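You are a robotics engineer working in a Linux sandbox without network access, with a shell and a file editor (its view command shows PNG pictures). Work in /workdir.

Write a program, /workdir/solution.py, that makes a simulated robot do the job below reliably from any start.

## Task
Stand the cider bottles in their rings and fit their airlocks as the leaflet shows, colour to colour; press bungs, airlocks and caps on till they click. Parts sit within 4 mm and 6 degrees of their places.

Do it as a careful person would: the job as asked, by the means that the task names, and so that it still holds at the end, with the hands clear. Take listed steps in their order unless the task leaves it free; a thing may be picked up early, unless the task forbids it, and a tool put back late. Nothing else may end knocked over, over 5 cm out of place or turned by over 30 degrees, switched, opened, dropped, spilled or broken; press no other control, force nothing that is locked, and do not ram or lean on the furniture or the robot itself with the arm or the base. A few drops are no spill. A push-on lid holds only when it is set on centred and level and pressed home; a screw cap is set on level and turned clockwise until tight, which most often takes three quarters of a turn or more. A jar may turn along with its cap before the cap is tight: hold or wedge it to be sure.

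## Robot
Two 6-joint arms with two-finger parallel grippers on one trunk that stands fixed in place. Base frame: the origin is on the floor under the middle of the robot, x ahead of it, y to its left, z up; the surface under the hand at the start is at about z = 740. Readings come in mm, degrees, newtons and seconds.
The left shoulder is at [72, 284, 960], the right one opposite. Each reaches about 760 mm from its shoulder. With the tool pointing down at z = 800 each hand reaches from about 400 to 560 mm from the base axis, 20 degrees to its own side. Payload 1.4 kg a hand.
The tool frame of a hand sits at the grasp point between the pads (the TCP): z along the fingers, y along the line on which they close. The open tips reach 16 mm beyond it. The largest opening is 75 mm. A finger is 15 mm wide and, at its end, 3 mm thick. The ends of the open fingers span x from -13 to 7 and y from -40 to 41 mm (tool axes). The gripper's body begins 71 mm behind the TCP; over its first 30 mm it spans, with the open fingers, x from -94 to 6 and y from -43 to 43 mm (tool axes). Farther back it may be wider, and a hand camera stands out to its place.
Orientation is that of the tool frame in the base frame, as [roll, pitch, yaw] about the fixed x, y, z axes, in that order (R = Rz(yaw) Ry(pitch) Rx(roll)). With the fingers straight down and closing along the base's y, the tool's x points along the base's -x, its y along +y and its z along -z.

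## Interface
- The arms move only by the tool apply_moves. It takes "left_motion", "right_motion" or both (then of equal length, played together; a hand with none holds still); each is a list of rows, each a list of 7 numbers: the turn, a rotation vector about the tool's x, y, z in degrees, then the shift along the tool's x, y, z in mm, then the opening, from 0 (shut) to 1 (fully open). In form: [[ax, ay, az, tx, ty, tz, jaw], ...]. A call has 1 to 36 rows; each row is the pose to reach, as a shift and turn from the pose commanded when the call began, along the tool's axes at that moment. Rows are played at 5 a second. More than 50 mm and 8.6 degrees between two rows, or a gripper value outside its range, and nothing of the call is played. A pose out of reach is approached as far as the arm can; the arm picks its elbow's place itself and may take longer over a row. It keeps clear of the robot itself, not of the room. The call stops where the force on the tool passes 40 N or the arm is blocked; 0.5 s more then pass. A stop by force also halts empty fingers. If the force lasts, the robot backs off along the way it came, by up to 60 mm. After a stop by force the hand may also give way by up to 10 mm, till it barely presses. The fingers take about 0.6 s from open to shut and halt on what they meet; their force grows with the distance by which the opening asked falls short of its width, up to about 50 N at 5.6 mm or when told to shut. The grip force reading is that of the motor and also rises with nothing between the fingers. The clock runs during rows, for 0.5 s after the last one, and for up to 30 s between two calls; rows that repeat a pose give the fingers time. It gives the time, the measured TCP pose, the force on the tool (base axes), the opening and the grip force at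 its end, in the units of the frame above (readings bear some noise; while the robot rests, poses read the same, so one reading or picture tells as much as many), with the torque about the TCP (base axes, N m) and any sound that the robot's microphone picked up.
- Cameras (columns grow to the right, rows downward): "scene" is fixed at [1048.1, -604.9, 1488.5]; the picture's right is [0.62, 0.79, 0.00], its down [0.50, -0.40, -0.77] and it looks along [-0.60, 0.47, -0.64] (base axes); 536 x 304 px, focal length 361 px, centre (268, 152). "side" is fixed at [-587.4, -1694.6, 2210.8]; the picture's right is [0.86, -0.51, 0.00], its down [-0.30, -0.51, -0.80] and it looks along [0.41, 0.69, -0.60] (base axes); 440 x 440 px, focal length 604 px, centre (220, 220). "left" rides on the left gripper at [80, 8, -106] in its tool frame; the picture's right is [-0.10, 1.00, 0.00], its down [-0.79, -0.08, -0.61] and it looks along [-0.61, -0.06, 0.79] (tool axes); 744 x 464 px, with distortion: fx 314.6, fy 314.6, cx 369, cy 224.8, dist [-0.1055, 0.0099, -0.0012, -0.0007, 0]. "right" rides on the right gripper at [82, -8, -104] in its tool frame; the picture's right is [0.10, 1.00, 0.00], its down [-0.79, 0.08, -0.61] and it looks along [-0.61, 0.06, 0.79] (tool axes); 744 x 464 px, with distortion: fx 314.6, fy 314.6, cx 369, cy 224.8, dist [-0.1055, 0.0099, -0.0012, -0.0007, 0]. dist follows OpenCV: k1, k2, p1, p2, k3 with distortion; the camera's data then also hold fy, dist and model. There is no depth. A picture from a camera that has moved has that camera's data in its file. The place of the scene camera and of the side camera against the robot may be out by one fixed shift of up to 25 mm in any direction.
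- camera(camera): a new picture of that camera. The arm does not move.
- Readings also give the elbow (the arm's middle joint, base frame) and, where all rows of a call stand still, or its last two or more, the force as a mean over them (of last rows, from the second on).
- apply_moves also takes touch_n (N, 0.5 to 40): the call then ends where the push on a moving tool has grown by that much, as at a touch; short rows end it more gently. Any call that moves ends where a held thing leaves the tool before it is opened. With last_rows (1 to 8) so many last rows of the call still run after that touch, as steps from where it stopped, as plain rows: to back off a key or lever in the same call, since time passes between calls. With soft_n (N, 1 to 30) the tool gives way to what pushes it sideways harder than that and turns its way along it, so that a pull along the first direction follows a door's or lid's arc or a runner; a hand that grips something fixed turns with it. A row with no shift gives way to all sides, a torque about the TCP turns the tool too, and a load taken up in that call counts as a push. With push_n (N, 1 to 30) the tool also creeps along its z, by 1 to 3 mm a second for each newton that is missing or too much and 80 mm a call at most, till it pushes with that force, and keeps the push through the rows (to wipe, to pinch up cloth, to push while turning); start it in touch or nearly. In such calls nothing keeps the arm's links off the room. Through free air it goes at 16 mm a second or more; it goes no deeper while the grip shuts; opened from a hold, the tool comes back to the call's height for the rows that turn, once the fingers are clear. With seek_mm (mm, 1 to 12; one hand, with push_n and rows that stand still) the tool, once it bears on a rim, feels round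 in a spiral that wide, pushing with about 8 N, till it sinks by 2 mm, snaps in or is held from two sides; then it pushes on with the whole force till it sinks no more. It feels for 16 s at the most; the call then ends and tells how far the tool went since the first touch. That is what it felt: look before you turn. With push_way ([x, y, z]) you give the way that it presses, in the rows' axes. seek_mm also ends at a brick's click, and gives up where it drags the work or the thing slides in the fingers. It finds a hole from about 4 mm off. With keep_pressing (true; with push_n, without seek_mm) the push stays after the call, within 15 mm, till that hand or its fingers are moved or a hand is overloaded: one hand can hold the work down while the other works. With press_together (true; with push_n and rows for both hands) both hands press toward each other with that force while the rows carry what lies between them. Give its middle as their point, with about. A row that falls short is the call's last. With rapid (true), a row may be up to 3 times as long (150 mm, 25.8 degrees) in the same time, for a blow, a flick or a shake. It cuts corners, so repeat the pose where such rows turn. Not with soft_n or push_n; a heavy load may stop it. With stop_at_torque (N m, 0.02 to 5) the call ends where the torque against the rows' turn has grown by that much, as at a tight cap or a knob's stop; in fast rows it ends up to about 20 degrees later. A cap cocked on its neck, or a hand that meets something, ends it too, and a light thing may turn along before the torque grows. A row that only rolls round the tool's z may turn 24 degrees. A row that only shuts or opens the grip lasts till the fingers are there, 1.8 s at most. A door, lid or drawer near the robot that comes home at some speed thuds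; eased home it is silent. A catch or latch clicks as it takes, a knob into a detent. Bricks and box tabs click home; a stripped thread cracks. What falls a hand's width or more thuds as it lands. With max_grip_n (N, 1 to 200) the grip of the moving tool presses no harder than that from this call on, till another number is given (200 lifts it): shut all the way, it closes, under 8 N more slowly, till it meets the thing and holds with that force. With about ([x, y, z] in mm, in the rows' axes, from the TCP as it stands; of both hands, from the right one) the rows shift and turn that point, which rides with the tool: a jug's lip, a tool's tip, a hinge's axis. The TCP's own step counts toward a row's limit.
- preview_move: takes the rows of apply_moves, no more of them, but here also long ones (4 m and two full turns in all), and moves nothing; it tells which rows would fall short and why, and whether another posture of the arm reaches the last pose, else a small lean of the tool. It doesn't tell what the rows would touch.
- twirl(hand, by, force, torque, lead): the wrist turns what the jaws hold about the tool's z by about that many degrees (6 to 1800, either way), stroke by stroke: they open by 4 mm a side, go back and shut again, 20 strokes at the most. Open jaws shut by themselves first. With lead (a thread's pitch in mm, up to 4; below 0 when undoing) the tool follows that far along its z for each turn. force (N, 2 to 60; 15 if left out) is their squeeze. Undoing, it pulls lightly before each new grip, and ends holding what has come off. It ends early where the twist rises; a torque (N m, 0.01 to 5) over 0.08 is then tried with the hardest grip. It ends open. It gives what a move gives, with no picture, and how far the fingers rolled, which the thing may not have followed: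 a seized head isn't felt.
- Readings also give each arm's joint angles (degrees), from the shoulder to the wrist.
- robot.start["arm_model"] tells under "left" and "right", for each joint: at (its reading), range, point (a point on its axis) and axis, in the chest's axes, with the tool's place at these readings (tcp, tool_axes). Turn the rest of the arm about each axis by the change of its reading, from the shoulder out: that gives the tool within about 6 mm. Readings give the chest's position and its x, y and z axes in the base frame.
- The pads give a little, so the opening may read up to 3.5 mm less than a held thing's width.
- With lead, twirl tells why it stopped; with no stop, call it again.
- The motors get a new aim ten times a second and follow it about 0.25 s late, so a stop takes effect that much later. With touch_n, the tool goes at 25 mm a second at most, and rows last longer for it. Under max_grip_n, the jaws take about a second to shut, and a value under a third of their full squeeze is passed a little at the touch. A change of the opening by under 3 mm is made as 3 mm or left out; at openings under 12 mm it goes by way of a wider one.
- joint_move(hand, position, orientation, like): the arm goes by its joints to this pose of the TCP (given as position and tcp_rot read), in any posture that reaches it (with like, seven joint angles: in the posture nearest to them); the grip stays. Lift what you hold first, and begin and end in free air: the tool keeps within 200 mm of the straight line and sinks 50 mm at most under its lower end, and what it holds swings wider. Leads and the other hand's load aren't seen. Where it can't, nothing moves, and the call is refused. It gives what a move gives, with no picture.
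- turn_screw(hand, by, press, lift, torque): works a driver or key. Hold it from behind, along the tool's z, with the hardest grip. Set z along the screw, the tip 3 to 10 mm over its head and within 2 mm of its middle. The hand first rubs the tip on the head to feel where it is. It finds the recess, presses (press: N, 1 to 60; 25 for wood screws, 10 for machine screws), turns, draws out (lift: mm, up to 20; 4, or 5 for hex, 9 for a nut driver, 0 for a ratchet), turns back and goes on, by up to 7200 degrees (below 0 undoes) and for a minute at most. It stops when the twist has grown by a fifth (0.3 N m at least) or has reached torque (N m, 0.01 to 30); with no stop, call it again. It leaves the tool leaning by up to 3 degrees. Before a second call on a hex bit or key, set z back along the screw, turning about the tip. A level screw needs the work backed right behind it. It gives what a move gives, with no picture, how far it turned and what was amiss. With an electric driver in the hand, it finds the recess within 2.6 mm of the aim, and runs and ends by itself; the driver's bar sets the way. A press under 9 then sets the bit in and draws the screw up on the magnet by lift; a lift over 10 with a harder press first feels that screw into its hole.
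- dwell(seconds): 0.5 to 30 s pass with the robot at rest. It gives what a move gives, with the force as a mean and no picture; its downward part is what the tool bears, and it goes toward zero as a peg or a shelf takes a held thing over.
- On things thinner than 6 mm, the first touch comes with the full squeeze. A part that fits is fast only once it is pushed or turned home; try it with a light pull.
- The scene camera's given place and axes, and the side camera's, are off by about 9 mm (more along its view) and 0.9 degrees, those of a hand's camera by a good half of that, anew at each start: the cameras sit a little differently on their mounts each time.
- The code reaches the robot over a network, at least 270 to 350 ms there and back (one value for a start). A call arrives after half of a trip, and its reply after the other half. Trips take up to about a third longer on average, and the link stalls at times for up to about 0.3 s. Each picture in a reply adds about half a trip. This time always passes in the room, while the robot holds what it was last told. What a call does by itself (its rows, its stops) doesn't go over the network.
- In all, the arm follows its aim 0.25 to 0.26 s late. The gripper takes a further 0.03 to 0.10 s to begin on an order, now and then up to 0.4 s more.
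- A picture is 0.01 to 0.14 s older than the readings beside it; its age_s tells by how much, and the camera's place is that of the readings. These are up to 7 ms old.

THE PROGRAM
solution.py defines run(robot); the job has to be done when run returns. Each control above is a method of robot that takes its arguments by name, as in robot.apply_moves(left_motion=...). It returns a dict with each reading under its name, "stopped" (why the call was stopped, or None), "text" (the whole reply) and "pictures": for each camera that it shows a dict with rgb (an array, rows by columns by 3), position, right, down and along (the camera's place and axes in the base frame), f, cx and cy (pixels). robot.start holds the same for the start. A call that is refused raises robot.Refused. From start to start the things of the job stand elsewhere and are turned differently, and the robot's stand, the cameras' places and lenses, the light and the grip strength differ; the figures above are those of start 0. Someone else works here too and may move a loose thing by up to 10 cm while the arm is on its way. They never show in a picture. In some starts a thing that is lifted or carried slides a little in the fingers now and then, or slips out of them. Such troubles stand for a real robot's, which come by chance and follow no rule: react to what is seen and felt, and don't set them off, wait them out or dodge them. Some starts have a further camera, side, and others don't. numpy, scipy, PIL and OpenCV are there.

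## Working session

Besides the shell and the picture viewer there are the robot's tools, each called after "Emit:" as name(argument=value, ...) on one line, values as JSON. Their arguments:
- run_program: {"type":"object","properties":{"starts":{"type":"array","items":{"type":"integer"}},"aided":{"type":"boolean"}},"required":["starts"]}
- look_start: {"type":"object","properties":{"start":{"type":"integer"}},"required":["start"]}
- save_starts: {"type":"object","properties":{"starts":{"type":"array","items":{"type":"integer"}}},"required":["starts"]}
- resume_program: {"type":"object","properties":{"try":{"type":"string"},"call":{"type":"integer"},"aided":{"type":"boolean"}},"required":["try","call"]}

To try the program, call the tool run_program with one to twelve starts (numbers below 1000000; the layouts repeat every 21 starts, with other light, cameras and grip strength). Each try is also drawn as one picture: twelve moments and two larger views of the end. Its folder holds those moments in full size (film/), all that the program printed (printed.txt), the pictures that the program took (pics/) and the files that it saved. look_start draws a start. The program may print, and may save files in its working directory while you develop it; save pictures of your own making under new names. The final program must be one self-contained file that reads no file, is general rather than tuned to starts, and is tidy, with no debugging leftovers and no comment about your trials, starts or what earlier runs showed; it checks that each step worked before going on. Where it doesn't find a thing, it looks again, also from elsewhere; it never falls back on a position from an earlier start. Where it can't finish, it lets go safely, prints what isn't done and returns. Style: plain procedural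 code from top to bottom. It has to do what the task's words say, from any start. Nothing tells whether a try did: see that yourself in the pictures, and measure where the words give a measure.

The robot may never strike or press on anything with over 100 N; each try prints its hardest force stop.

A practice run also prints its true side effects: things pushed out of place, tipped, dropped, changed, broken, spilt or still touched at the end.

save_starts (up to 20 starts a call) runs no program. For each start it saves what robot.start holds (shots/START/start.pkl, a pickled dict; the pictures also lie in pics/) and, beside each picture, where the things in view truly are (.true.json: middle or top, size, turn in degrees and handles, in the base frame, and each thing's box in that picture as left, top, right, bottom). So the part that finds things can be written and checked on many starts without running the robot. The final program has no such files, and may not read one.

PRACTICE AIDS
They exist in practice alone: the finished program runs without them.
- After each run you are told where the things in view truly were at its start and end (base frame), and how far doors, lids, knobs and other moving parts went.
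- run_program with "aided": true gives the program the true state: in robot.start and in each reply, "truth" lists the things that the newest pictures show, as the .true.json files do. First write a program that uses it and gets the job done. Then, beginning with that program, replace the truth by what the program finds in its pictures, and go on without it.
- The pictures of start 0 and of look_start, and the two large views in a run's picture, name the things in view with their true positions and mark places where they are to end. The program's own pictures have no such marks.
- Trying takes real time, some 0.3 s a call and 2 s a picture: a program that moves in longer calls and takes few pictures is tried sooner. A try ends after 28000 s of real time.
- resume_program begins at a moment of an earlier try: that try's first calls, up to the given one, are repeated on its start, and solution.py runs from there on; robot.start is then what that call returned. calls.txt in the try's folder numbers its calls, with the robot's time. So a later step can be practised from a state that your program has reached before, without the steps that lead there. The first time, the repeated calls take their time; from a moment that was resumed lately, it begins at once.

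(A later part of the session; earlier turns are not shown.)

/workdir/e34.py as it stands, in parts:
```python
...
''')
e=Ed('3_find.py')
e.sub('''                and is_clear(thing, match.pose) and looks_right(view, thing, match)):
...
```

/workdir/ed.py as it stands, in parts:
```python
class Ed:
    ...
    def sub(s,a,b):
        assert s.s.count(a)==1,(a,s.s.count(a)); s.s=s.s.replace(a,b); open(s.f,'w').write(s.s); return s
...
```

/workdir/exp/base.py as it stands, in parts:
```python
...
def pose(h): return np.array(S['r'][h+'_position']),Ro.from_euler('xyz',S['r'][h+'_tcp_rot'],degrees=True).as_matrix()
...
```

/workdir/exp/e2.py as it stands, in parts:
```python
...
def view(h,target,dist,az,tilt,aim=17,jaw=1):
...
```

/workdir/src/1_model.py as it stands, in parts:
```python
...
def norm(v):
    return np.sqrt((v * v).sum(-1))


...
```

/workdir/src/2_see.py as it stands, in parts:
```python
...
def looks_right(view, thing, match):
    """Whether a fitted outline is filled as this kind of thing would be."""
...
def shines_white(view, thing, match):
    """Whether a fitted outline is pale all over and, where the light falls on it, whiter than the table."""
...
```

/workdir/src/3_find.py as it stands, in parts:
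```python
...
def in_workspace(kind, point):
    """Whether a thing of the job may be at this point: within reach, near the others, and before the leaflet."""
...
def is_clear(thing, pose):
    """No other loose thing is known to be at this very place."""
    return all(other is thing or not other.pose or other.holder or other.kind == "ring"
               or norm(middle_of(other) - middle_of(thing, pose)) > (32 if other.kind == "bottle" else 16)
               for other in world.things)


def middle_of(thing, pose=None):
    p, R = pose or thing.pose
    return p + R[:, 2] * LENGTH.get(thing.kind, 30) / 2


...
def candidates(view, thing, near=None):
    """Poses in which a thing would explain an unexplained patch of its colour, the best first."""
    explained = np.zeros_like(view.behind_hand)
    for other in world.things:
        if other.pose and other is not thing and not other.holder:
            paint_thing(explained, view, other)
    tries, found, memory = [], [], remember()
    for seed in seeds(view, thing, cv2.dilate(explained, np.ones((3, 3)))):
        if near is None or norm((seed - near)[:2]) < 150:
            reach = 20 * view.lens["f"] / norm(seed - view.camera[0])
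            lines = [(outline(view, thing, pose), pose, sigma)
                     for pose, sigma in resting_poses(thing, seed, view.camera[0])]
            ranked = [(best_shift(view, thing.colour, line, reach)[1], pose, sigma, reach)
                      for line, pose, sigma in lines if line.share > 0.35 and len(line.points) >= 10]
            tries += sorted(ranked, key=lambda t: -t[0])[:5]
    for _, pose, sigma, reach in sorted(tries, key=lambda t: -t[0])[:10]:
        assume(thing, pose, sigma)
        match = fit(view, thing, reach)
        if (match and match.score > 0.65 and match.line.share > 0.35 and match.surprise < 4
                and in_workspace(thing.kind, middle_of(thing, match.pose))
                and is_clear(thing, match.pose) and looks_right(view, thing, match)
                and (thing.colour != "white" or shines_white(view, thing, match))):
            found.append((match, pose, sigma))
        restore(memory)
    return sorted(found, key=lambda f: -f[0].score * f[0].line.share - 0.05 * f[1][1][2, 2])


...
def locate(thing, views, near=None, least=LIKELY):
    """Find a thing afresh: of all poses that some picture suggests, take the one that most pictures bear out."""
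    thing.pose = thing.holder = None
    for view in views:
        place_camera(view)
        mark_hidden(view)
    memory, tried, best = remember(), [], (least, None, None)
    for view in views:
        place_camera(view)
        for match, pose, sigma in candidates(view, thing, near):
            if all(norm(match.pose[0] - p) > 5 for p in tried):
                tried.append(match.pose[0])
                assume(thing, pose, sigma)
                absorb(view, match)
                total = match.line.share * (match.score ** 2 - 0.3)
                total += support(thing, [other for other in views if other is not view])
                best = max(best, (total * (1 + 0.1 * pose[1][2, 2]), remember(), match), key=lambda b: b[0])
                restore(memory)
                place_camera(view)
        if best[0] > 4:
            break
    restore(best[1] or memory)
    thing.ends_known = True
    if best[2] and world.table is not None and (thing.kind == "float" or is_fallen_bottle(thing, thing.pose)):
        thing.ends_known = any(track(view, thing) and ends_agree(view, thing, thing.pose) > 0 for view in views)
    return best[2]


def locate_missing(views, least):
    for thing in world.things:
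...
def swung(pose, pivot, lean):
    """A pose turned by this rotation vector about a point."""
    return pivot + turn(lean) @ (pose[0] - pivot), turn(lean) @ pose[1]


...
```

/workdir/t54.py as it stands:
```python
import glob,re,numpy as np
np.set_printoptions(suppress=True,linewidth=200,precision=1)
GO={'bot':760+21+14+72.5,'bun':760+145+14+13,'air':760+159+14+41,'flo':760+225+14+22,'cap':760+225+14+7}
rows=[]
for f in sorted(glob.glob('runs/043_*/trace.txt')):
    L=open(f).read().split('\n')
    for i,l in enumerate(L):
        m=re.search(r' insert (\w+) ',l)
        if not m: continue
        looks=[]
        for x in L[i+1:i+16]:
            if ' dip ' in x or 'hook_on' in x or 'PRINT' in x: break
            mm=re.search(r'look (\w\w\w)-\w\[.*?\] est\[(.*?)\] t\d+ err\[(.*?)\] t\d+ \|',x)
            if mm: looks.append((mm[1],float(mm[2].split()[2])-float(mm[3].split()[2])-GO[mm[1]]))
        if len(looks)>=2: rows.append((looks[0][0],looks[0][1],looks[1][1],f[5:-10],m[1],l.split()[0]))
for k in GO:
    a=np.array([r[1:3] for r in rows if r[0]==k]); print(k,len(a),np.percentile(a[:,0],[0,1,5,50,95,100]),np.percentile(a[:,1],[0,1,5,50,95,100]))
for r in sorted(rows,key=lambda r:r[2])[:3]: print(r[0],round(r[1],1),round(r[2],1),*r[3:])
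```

Emit:
run_program(starts=[178599,878511,102864,280803], aided=true)

```text
start 178599: the program ran to its end; ended at 1170 s after 654 calls; force stops 0; side effects: none; picture: runs/043_start178599/film.png
truly, at the start (base frame, mm): red trial bottle middle [386.0, 257.0, 812.0], turned -85.0 degrees; airlock float middle [710.0, -216.0, 762.0], turned -72.0 degrees; green trial bottle middle [644.0, -39.0, 812.0], turned -142.0 degrees; airlock float middle [437.0, -245.0, 762.0], turned -77.0 degrees; blue trial bottle middle [624.0, 81.0, 812.0], turned -90.0 degrees; airlock float middle [697.0, -117.0, 762.0], turned -122.0 degrees; red bung middle [720.0, -417.0, 753.0], turned -53.0 degrees; red airlock middle [590.0, -154.0, 757.0], turned -4.0 degrees; red airlock cap middle [329.0, -166.0, 747.0], turned -23.0 degrees; green bung middle [652.0, -175.0, 753.0], turned -172.0 degrees; green airlock middle [536.0, -448.0, 757.0], turned 6.0 degrees; green airlock cap middle [492.0, -462.0, 747.0], turned -111.0 degrees; blue bung middle [418.0, -416.0, 753.0], turned -42.0 degrees; blue airlock middle [415.0, -548.0, 757.0], turned 32.0 degrees; blue airlock cap middle [379.0, -92.0, 747.0], turned -53.0 degrees
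truly, at the end (base frame, mm): red trial bottle middle [500.0, 49.0, 832.0], turned -107.0 degrees; airlock float middle [498.0, -49.0, 959.0], turned -79.0 degrees; green trial bottle middle [499.0, -50.0, 832.0], turned -139.0 degrees; airlock float middle [501.0, -150.0, 959.0], turned -66.0 degrees; blue trial bottle middle [501.0, -150.0, 832.0], turned -104.0 degrees; red bung middle [500.0, 49.0, 906.0], turned 2.0 degrees; red airlock middle [500.0, 49.0, 944.0], turned -125.0 degrees; red airlock cap middle [500.0, 49.0, 983.0], turned 6.0 degrees; green bung middle [499.0, -50.0, 906.0], turned -169.0 degrees; green airlock middle [499.0, -50.0, 944.0], turned -91.0 degrees; green airlock cap middle [499.0, -50.0, 983.0], turned -60.0 degrees; blue bung middle [501.0, -150.0, 906.0], turned -3.0 degrees; blue airlock middle [501.0, -150.0, 944.0], turned -150.0 degrees; blue airlock cap middle [501.0, -150.0, 983.0], turned -66.0 degrees
green bung: its seat has moved
All three bottles are fitted.
calls 654 pics 147 t 1170 cpu 78

start 878511: the program ran to its end; ended at 1345 s after 696 calls; force stops 0; side effects: none; picture: runs/043_start878511/film.png
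truly, at the start (base frame, mm): red trial bottle middle [401.0, 384.0, 812.0], turned 25.0 degrees; airlock float middle [664.0, -67.0, 762.0], turned -143.0 degrees; green trial bottle middle [539.0, 309.0, 812.0], turned 108.0 degrees; airlock float middle [518.0, -112.0, 762.0], turned -142.0 degrees; blue trial bottle middle [390.0, 160.0, 812.0], turned -61.0 degrees; airlock float middle [276.0, -287.0, 762.0], turned -173.0 degrees; red bung middle [569.0, -361.0, 753.0], turned 17.0 degrees; red airlock middle [515.0, -422.0, 757.0], turned -15.0 degrees; red airlock cap middle [748.0, -91.0, 747.0], turned -9.0 degrees; green bung middle [464.0, -206.0, 753.0], turned 49.0 degrees; green airlock middle [587.0, 106.0, 757.0], turned -54.0 degrees; green airlock cap middle [589.0, -9.0, 747.0], turned 171.0 degrees; blue bung middle [630.0, -332.0, 753.0], turned 129.0 degrees; blue airlock middle [428.0, -434.0, 757.0], turned -48.0 degrees; blue airlock cap middle [378.0, -227.0, 747.0], turned -43.0 degrees; airlock rack middle [610.0, -200.0, 755.0], turned -90.0 degrees
truly, at the end (base frame, mm): red trial bottle middle [501.0, 201.0, 832.0], turned 2.0 degrees; airlock float middle [501.0, 201.0, 959.0], turned -88.0 degrees; green trial bottle middle [500.0, 99.0, 832.0], turned 82.0 degrees; airlock float middle [499.0, 101.0, 959.0], turned -142.0 degrees; blue trial bottle middle [501.0, -1.0, 832.0], turned -81.0 degrees; airlock float middle [501.0, 2.0, 959.0], turned -134.0 degrees; red bung middle [501.0, 201.0, 906.0], turned 103.0 degrees; red airlock middle [501.0, 201.0, 944.0], turned 163.0 degrees; red airlock cap middle [501.0, 201.0, 983.0], turned 58.0 degrees; green bung middle [500.0, 99.0, 906.0], turned 78.0 degrees; green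 airlock middle [500.0, 99.0, 944.0], turned -120.0 degrees; green airlock cap middle [500.0, 99.0, 983.0], turned -139.0 degrees; blue bung middle [501.0, -1.0, 906.0], turned 166.0 degrees; blue airlock middle [501.0, -1.0, 944.0], turned -145.0 degrees; blue airlock cap middle [501.0, -1.0, 983.0], turned -19.0 degrees
All three bottles are fitted.
calls 696 pics 148 t 1344 cpu 102

start 102864: the program ran to its end; ended at 1312 s after 685 calls; force stops 0; side effects: none; picture: runs/043_start102864/film.png
truly, at the start (base frame, mm): red trial bottle middle [300.0, 390.0, 812.0], turned -46.0 degrees; airlock float middle [599.0, 64.0, 762.0], turned -158.0 degrees; green trial bottle middle [401.0, 257.0, 812.0], turned 152.0 degrees; airlock float middle [691.0, -13.0, 762.0], turned 84.0 degrees; blue trial bottle middle [698.0, 323.0, 812.0], turned 107.0 degrees; airlock float middle [610.0, -109.0, 762.0], turned 139.0 degrees; red bung middle [452.0, -256.0, 753.0], turned -89.0 degrees; red airlock middle [652.0, -178.0, 757.0], turned -95.0 degrees; red airlock cap middle [518.0, -227.0, 747.0], turned -147.0 degrees; green bung middle [556.0, -467.0, 753.0], turned -137.0 degrees; green airlock middle [502.0, -369.0, 757.0], turned 85.0 degrees; green airlock cap middle [460.0, -497.0, 747.0], turned 53.0 degrees; blue bung middle [442.0, -347.0, 753.0], turned -4.0 degrees; blue airlock middle [689.0, -285.0, 757.0], turned -83.0 degrees; blue airlock cap middle [299.0, -242.0, 747.0], turned 108.0 degrees; airlock rack middle [598.0, -297.0, 755.0], turned -90.0 degrees
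truly, at the end (base frame, mm): red trial bottle middle [500.0, 99.0, 832.0], turned -112.0 degrees; airlock float middle [503.0, -102.0, 959.0], turned -118.0 degrees; green trial bottle middle [501.0, -1.0, 832.0], turned 125.0 degrees; airlock float middle [500.0, 99.0, 959.0], turned 131.0 degrees; blue trial bottle middle [502.0, -101.0, 832.0], turned 62.0 degrees; airlock float middle [503.0, -4.0, 959.0], turned 27.0 degrees; red bung middle [500.0, 99.0, 906.0], turned -52.0 degrees; red airlock middle [500.0, 99.0, 944.0], turned -179.0 degrees; red airlock cap middle [500.0, 99.0, 983.0], turned -113.0 degrees; green bung middle [501.0, -1.0, 906.0], turned -40.0 degrees; green airlock middle [501.0, -1.0, 944.0], turned -148.0 degrees; green airlock cap middle [501.0, -1.0, 983.0], turned 112.0 degrees; blue bung middle [502.0, -101.0, 906.0], turned 28.0 degrees; blue airlock middle [502.0, -101.0, 944.0], turned 154.0 degrees; blue airlock cap middle [502.0, -101.0, 983.0], turned 79.0 degrees
white float: it is barely in reach
blue airlock: it has moved
white float: it has moved
white float: no place to look from
white float: it has moved
white float: it has moved
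white float: no place to look from
All three bottles are fitted.
calls 685 pics 161 t 1312 cpu 100

start 280803: the program ran to its end; ended at 1300 s after 667 calls; force stops 0; side effects: none; picture: runs/043_start280803/film.png
truly, at the start (base frame, mm): red trial bottle middle [574.0, 340.0, 812.0], turned 86.0 degrees; airlock float middle [717.0, -146.0, 762.0], turned 38.0 degrees; green trial bottle middle [366.0, 151.0, 812.0], turned -94.0 degrees; airlock float middle [294.0, -199.0, 762.0], turned -13.0 degrees; blue trial bottle middle [342.0, 282.0, 812.0], turned -137.0 degrees; airlock float middle [463.0, -109.0, 762.0], turned -97.0 degrees; red bung middle [544.0, -436.0, 753.0], turned -117.0 degrees; red airlock middle [570.0, -104.0, 757.0], turned -97.0 degrees; red airlock cap middle [445.0, -227.0, 747.0], turned 168.0 degrees; green bung middle [764.0, -349.0, 753.0], turned -106.0 degrees; green airlock middle [726.0, -391.0, 757.0], turned 14.0 degrees; green airlock cap middle [627.0, -37.0, 747.0], turned 1.0 degrees; blue bung middle [487.0, -367.0, 753.0], turned -8.0 degrees; blue airlock middle [621.0, 68.0, 757.0], turned 118.0 degrees; blue airlock cap middle [387.0, -125.0, 747.0], turned -24.0 degrees
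truly, at the end (base frame, mm): red trial bottle middle [499.0, 201.0, 832.0], turned 70.0 degrees; airlock float middle [500.0, 200.0, 959.0], turned 91.0 degrees; green trial bottle middle [502.0, 99.0, 832.0], turned -92.0 degrees; airlock float middle [500.0, 1.0, 959.0], turned 19.0 degrees; blue trial bottle middle [500.0, 0.0, 832.0], turned -177.0 degrees; airlock float middle [501.0, 98.0, 959.0], turned -102.0 degrees; red bung middle [499.0, 201.0, 906.0], turned -29.0 degrees; red airlock middle [499.0, 201.0, 944.0], turned -173.0 degrees; red airlock cap middle [499.0, 201.0, 983.0], turned -150.0 degrees; green bung middle [502.0, 99.0, 906.0], turned -62.0 degrees; green airlock middle [502.0, 99.0, 944.0], turned 155.0 degrees; green airlock cap middle [502.0, 99.0, 983.0], turned 8.0 degrees; blue bung middle [500.0, 0.0, 906.0], turned 34.0 degrees; blue airlock middle [500.0, 0.0, 944.0], turned 89.0 degrees; blue airlock cap middle [500.0, 0.0, 983.0], turned -5.0 degrees
All three bottles are fitted.
calls 667 pics 144 t 1300 cpu 100
```

```bash
cd /workdir && export OMP_NUM_THREADS=1 && for r in runs/043_*; do echo $r $(grep -A4 "STRESS deep" $r/trace.txt | grep -o "deep\|set_jaws w[0-9.]*" | tr '\n' ' ') shifts $(grep -c "STRESS shift" $r/trace.txt); done; sed -i "s/glob.glob('runs\/03\[1-9\]_\*\/trace.txt')+glob.glob('runs\/04\[12\]_\*\/trace.txt')/glob.glob('runs\/043_*\/trace.txt')/; s/\[:14\]/[:3]/" t54.py; python t54.py; grep -B6 -A3 "seat has moved" runs/043_start178599/trace.txt | cut -c1-200; echo; grep -B3 "PRINT white" runs/043_start102864/trace.txt | tail -22 | cut -c1-150; python cups.py 043_start178599:500,49 042_start178599:500,-51
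```

```text
runs/043_start102864 deep set_jaws w41.0 deep set_jaws w41.1 shifts 4
runs/043_start178599 deep set_jaws w41.0 deep set_jaws w41.0 shifts 4
runs/043_start280803 deep set_jaws w40.6 deep set_jaws w23.1 set_jaws w20.2 set_jaws w41.1 shifts 4
runs/043_start878511 deep set_jaws w22.7 set_jaws w19.8 set_jaws w40.8 deep set_jaws w40.8 shifts 4
bot 12 [-5.5 -5.4 -5.  -3.  -0.1  0.5] [-3.5 -3.5 -3.5 -2.  -0.5 -0.5]
bun 13 [1.  1.2 2.2 4.  8.4 9. ] [-1.  -0.9 -0.4  1.   3.   3. ]
air 12 [-2.  -1.9 -1.4  1.   2.4  3. ] [0. 0. 0. 1. 2. 2.]
flo 12 [0.  0.1 0.6 3.  5.  5. ] [1.  1.1 1.5 2.  4.  4. ]
cap 12 [-3.  -2.8 -1.9  2.   5.   5. ] [-1.  -0.9 -0.4  1.   2.4  3. ]
bot -4.5 -3.5 043_start102864 left 68
bot -3.5 -3.5 043_start102864 left 120
bot -1.5 -3.5 043_start878511 right 115
177  332.3 insert right bot-g 
178  332.3    look bun-g[0.99 n80 s2.8] est[ 649.  -175.7  790.5] t1 err[-5.  -1.7 -0.5] t0
181  339.0    locate flo-w None  true[[710.0, -216.0, 762.0], [437.0, -245.0, 762.0], [697.0, -117.0, 762.0]]
181  339.0    look bun-g[1.00 n82 s1.2] est[471.6 -59.8 936.8] t1 err[-7.4  0.2 -4.2] t1 | bot-g[0.82 n42 s1.8] est[486.3 -53.1 833.8] t1 err[-12.7  -3.1   1.8] t0
183  341.5    locate flo-w None  true[[710.0, -216.0, 762.0], [437.0, -245.0, 762.0], [697.0, -117.0, 762.0]]
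183  341.5    look bun-g[0.98 n80 s1.9] est[483.8 -54.4 933.2] t1 err[-4.2  0.6  1.2] t1 | bot-g[0.77 n43 s1.8] est[494.3 -49.8 833.8] t1 err[-4.7  0.2  1.8] t0
183  341.5 PRINT green bung: its seat has moved
183  341.5 recover 
184  344.3 put_down right 
185  344.3    look bun-g[0.91 n75 s2.1] est[477.  -57.9 960.5] t2 err[-5.   0.1  1.5] t1

458  845.1    look flo-w[0.78 n64 s0.6] est[598.   65.3 762. ] t0 err[-1.   1.3 -0. ] t0
460  847.8    locate flo-w 0.76  est[598.3  65.1 761.8] t180 err[-0.7  1.1 -0.2] t0
460  847.8    look flo-w[0.76 n63 s1.7] est[598.3  65.1 761.8] t180 err[-0.7  1.1 -0.2] t0
460  847.8 PRINT white float: it has moved
460  847.8 recover 
461  851.4 inspect flo-w 
461  851.4 PRINT white float: no place to look from
--
489  908.6 pick flo-w  ('l', [-23.0, 584.0, 779.0, -61.0, 44.0, 0.0], np.float64(22.0))
493  923.3    locate flo-w 0.79  est[599.6  66.4 762. ] t0 err[0.6 2.4 0. ] t0
493  923.3    look flo-w[0.79 n66 s0.5] est[599.6  66.4 762. ] t0 err[0.6 2.4 0. ] t0
493  923.3 PRINT white float: it has moved
--
497  930.1    locate rac-y None 
497  930.1    locate flo-w 0.92  est[ 691.5 -617.4  750.5] t90 err[ 188.5 -613.4 -208.5] t0
497  930.1    look flo-w[0.92 n12 s2.7] est[ 691.5 -617.4  750.5] t90 err[ 188.5 -613.4 -208.5] t0
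497  930.1 PRINT white float: it has moved
--
525  999.5    locate flo-w None  true[[599.0, 64.0, 762.0], [499.0, 98.0, 959.0], [503.0, -4.0, 959.0]]
541 1047.3    locate flo-w 1.0  est[597.9  64.1 762.5] t0 err[-1.1  0.1  0.5] t0
541 1047.3 inspect flo-w 
541 1047.3 PRINT white float: no place to look from
```

View /workdir/view/a.png

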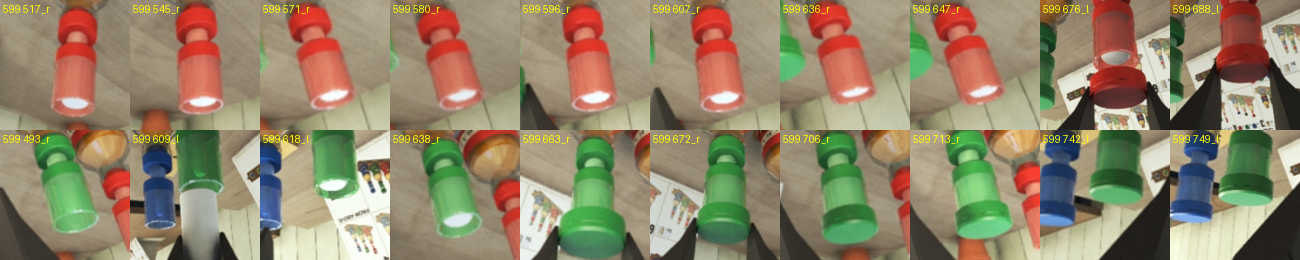

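```bash
cd /workdir && export OMP_NUM_THREADS=1 && python - <<'E'
from ed import Ed
e=Ed('3_find.py')
e.sub('''the best first."""
    explained = np.zeros_like(view.behind_hand)
''','''the best first."""
    def may_be_at(point):
        return in_workspace(thing.kind, point) and (near is None or norm((point - near)[:2]) < 150)

    explained = np.zeros_like(view.behind_hand)
''')
e.sub("        if near is None or norm((seed - near)[:2]) < 150:\n","        if may_be_at(seed):\n")
e.sub('''                and in_workspace(thing.kind, middle_of(thing, match.pose))
                and is_clear(thing, match.pose) and looks_right(view, thing, match)
                and (thing.colour != "white" or shines_white(view, thing, match))):
''','''                and may_be_at(middle_of(thing, match.pose)) and is_clear(thing, match.pose)
                and looks_right(view, thing, match) and (thing.colour != "white" or shines_white(view, thing, match))):
''')
e.sub(''' > 0 for view in views)
    return best[2]
''',''' > 0 for view in views)
        if not thing.ends_known and thing.pose[1][2, 2] < -0.75:  # in doubt, a float that stands is the right way up
            thing.pose = swung(thing.pose, middle_of(thing), 180 * Y)
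    return best[2]
''')
E
grep -n "def ends_agree" -A22 src/2_see.py; grep -n "def looks_right" -A22 src/2_see.py; grep -n "def assume" -A12 src/2_see.py; bash mk.sh; awk 'length>120' src/*.py | wc -l
```

```text
434:def ends_agree(view, thing, pose):
435-    """1 if a picture shows a thing's ends as they would be in this pose, -1 if it shows them otherwise, else 0."""
436-    kind, (p, R) = thing.kind, pose
437-    if is_fallen_bottle(thing, pose):
438-        return cider_agrees(view, thing, pose)
439-    for end, sign in ((LENGTH[kind], 1), (0, -1)) if kind in ("bung", "cap", "float") else ():
440-        if sign * R[:, 2] @ unit(view.camera[0] - p - end * R[:, 2]) > 0.4:
441-            if kind == "bung":
442-                return shows_bore(view, thing, pose, end)
443-            if kind == "cap" and end and shows_bore(view, thing, pose, end) > 0:
444-                return -1
445-            return -sign * shows_hollow(view, thing, pose, end)
446-    return 0
447-
448-
449-def shows_bore(view, thing, pose, end):
450-    """1 if a picture shows a narrow hole in this end of a thing, -1 if it shows none, 0 if the end is hidden."""
451-    pixels = project(view, pose[0] + (Z * end + np.vstack([0 * X, lathe((0, 11.5 if end else 8.5))])) @ pose[1].T)
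452-    if not lookup(in_plain_view(view, thing, pose), pixels)[0]:
453-        return 0
454-    light = sample(view.rgb, pixels).sum(1)
455-    see_through = thing.kind == "bung" and unpacked(lookup(view.tints[thing.colour], pixels))[0] < 0.08
456-    return 1 if see_through or light[0] < 0.82 * np.median(light[1:]) else -1
412:def looks_right(view, thing, match):
413-    """Whether a fitted outline is filled as this kind of thing would be."""
414-    if thing.colour != "white":
415-        floor, least, most = {"ring": (0.25, 0.15, 0.92), "bottle": (0.08, 0.55, 1)}.get(thing.kind, (0.08, 0.7, 1))
416-        region = match.line.coloured[match.line.ids] & in_plain_view(view, thing, match.pose)
417-        inside = unpacked(view.tints[thing.colour][region])
418-        if not len(inside) or not least <= (inside > floor).mean() <= most:
419-            return False
420-    if thing.kind == "cap" and thing.seat and match.score < 0.8 and shows_float(view, thing.seat):
421-        return False
422-    return thing.holder is not None or ends_agree(view, thing, match.pose) >= 0
423-
424-
425-def shines_white(view, thing, match):
426-    """Whether a fitted outline is pale all over and, where the light falls on it, whiter than the table."""
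427-    inside = view.rgb[(match.line.ids > 0) & in_plain_view(view, thing, match.pose)].astype(float)
428-    if not len(inside) or np.percentile(inside.min(1) / (inside.max(1) + 1), 25) < 0.68:
429-        return False
430-    lit = inside[inside[:, 2] >= np.percentile(inside[:, 2], 88)].mean(0)
431-    return lit.min() > 0.82 * lit.max() and lit[2] > min(1.12 * np.median(view.rgb[:200:4, ::4, 2]), 245)
432-
433-
434-def ends_agree(view, thing, pose):
37:def assume(thing, pose, sigma, holder=None):
38-    """Forget what was known of a thing's pose and start from this one."""
39-    thing.pose, thing.holder = pose, holder
40-    world.cov[slots(thing), :] = world.cov[:, slots(thing)] = 0
41-    loosen(thing, sigma)
42-
43-
44-def loosen(thing, sigma):
45-    """Allow that a thing has shifted and turned: about the TCP if held, about its middle if it lies."""
46-    root = np.eye(6)
47-    if thing.holder or not is_standing(thing.pose):
48-        root[:3, 3:] = np.radians(np.cross(np.eye(3), thing.pose[0] - (0 if thing.holder else middle_of(thing))).T)
49-    world.cov[slots(thing), slots(thing)] += root * np.square(sigma, dtype=float) @ root.T
0
```

```bash
cd /workdir && ls && wc -l src/*.py && cat mk.sh && awk 'length>120' src/*.py | head
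```

```text
aim.py
an1.py
an2.py
an3.py
an4.py
an5.py
an6.py
an7.py
audit.py
both.sh
cal21.py
cams.pkl
capdata.py
caps
crop.py
ctx.sh
cups.py
dev.py
dips.py
e33.py
e34.py
ed.py
elb.py
ends.pkl
ends2.pkl
ends2.py
ends3.py
ends4.py
ends5.py
ends6.py
ends7.py
ends_032_start268.pkl
ends_036_start420.pkl
ends_036_start429.pkl
ends_036_start433.pkl
ends_036_start435.pkl
ends_036_start440.pkl
ends_036_start445.pkl
ends_036_start448.pkl
ends_036_start453.pkl
ends_036_start457.pkl
ends_data.py
exp
expo.py
final_035.py
fl.py
fl2.py
fl3.py
fl4.py
fl5.py
fl6.py
fo.py
j.py
kin.py
kin0.py
lay.pkl
lay.py
lc.py
lf.py
maps
mk.sh
mksv.py
mock.out
mock.py
mock_a.out
mock_b.out
msum.py
msum2.py
o1
o2
off.py
p.py
p1.pkl
p2.pkl
pc.py
pics
ps.py
replay.py
rp.py
runs
shape1.py
shape2.py
shots
slips.py
solution.py
src
src_025
src_028
src_031
src_032
src_033
src_034
src_035
src_pre_p
start0
stress_drop.py
stress_flip.py
stress_flip2.py
stress_float.py
stress_misc.py
surveys
sv.py
synth.py
t1.py
t10.py
t11.py
t12.py
t13.py
t14.py
t15.py
t16.py
t2.py
t20.py
t21.py
t22.py
t23.py
t24.py
t25.py
t26.py
t27.py
t28.py
t29.py
t3.py
t30.py
t31.py
t32.py
t33.py
t34.py
t35.py
t36.py
t37.py
t38.py
t39.py
t4.py
t40.py
t41.py
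t42.py
t43.py
t44.py
t45.py
t46.py
t47.py
t48.py
t49.py
t5.py
t50.py
t51.py
t52.py
t53.py
t54.py
t55.py
t6.py
t60.py
t7.py
t8.py
t9.py
top.py
tr.sh
util.py
view
vis0.py
   233 src/1_model.py
   501 src/2_see.py
   334 src/3_find.py
   494 src/4_plan.py
   267 src/5_move.py
   465 src/6_job.py
  2294 total
#!/bin/bash
cd /workdir; cat src/[0-9]_*.py > solution.py; [ "$1" = final ] || cat dev.py "$@" >> solution.py; python -c "import ast;ast.parse(open('solution.py').read())"
```

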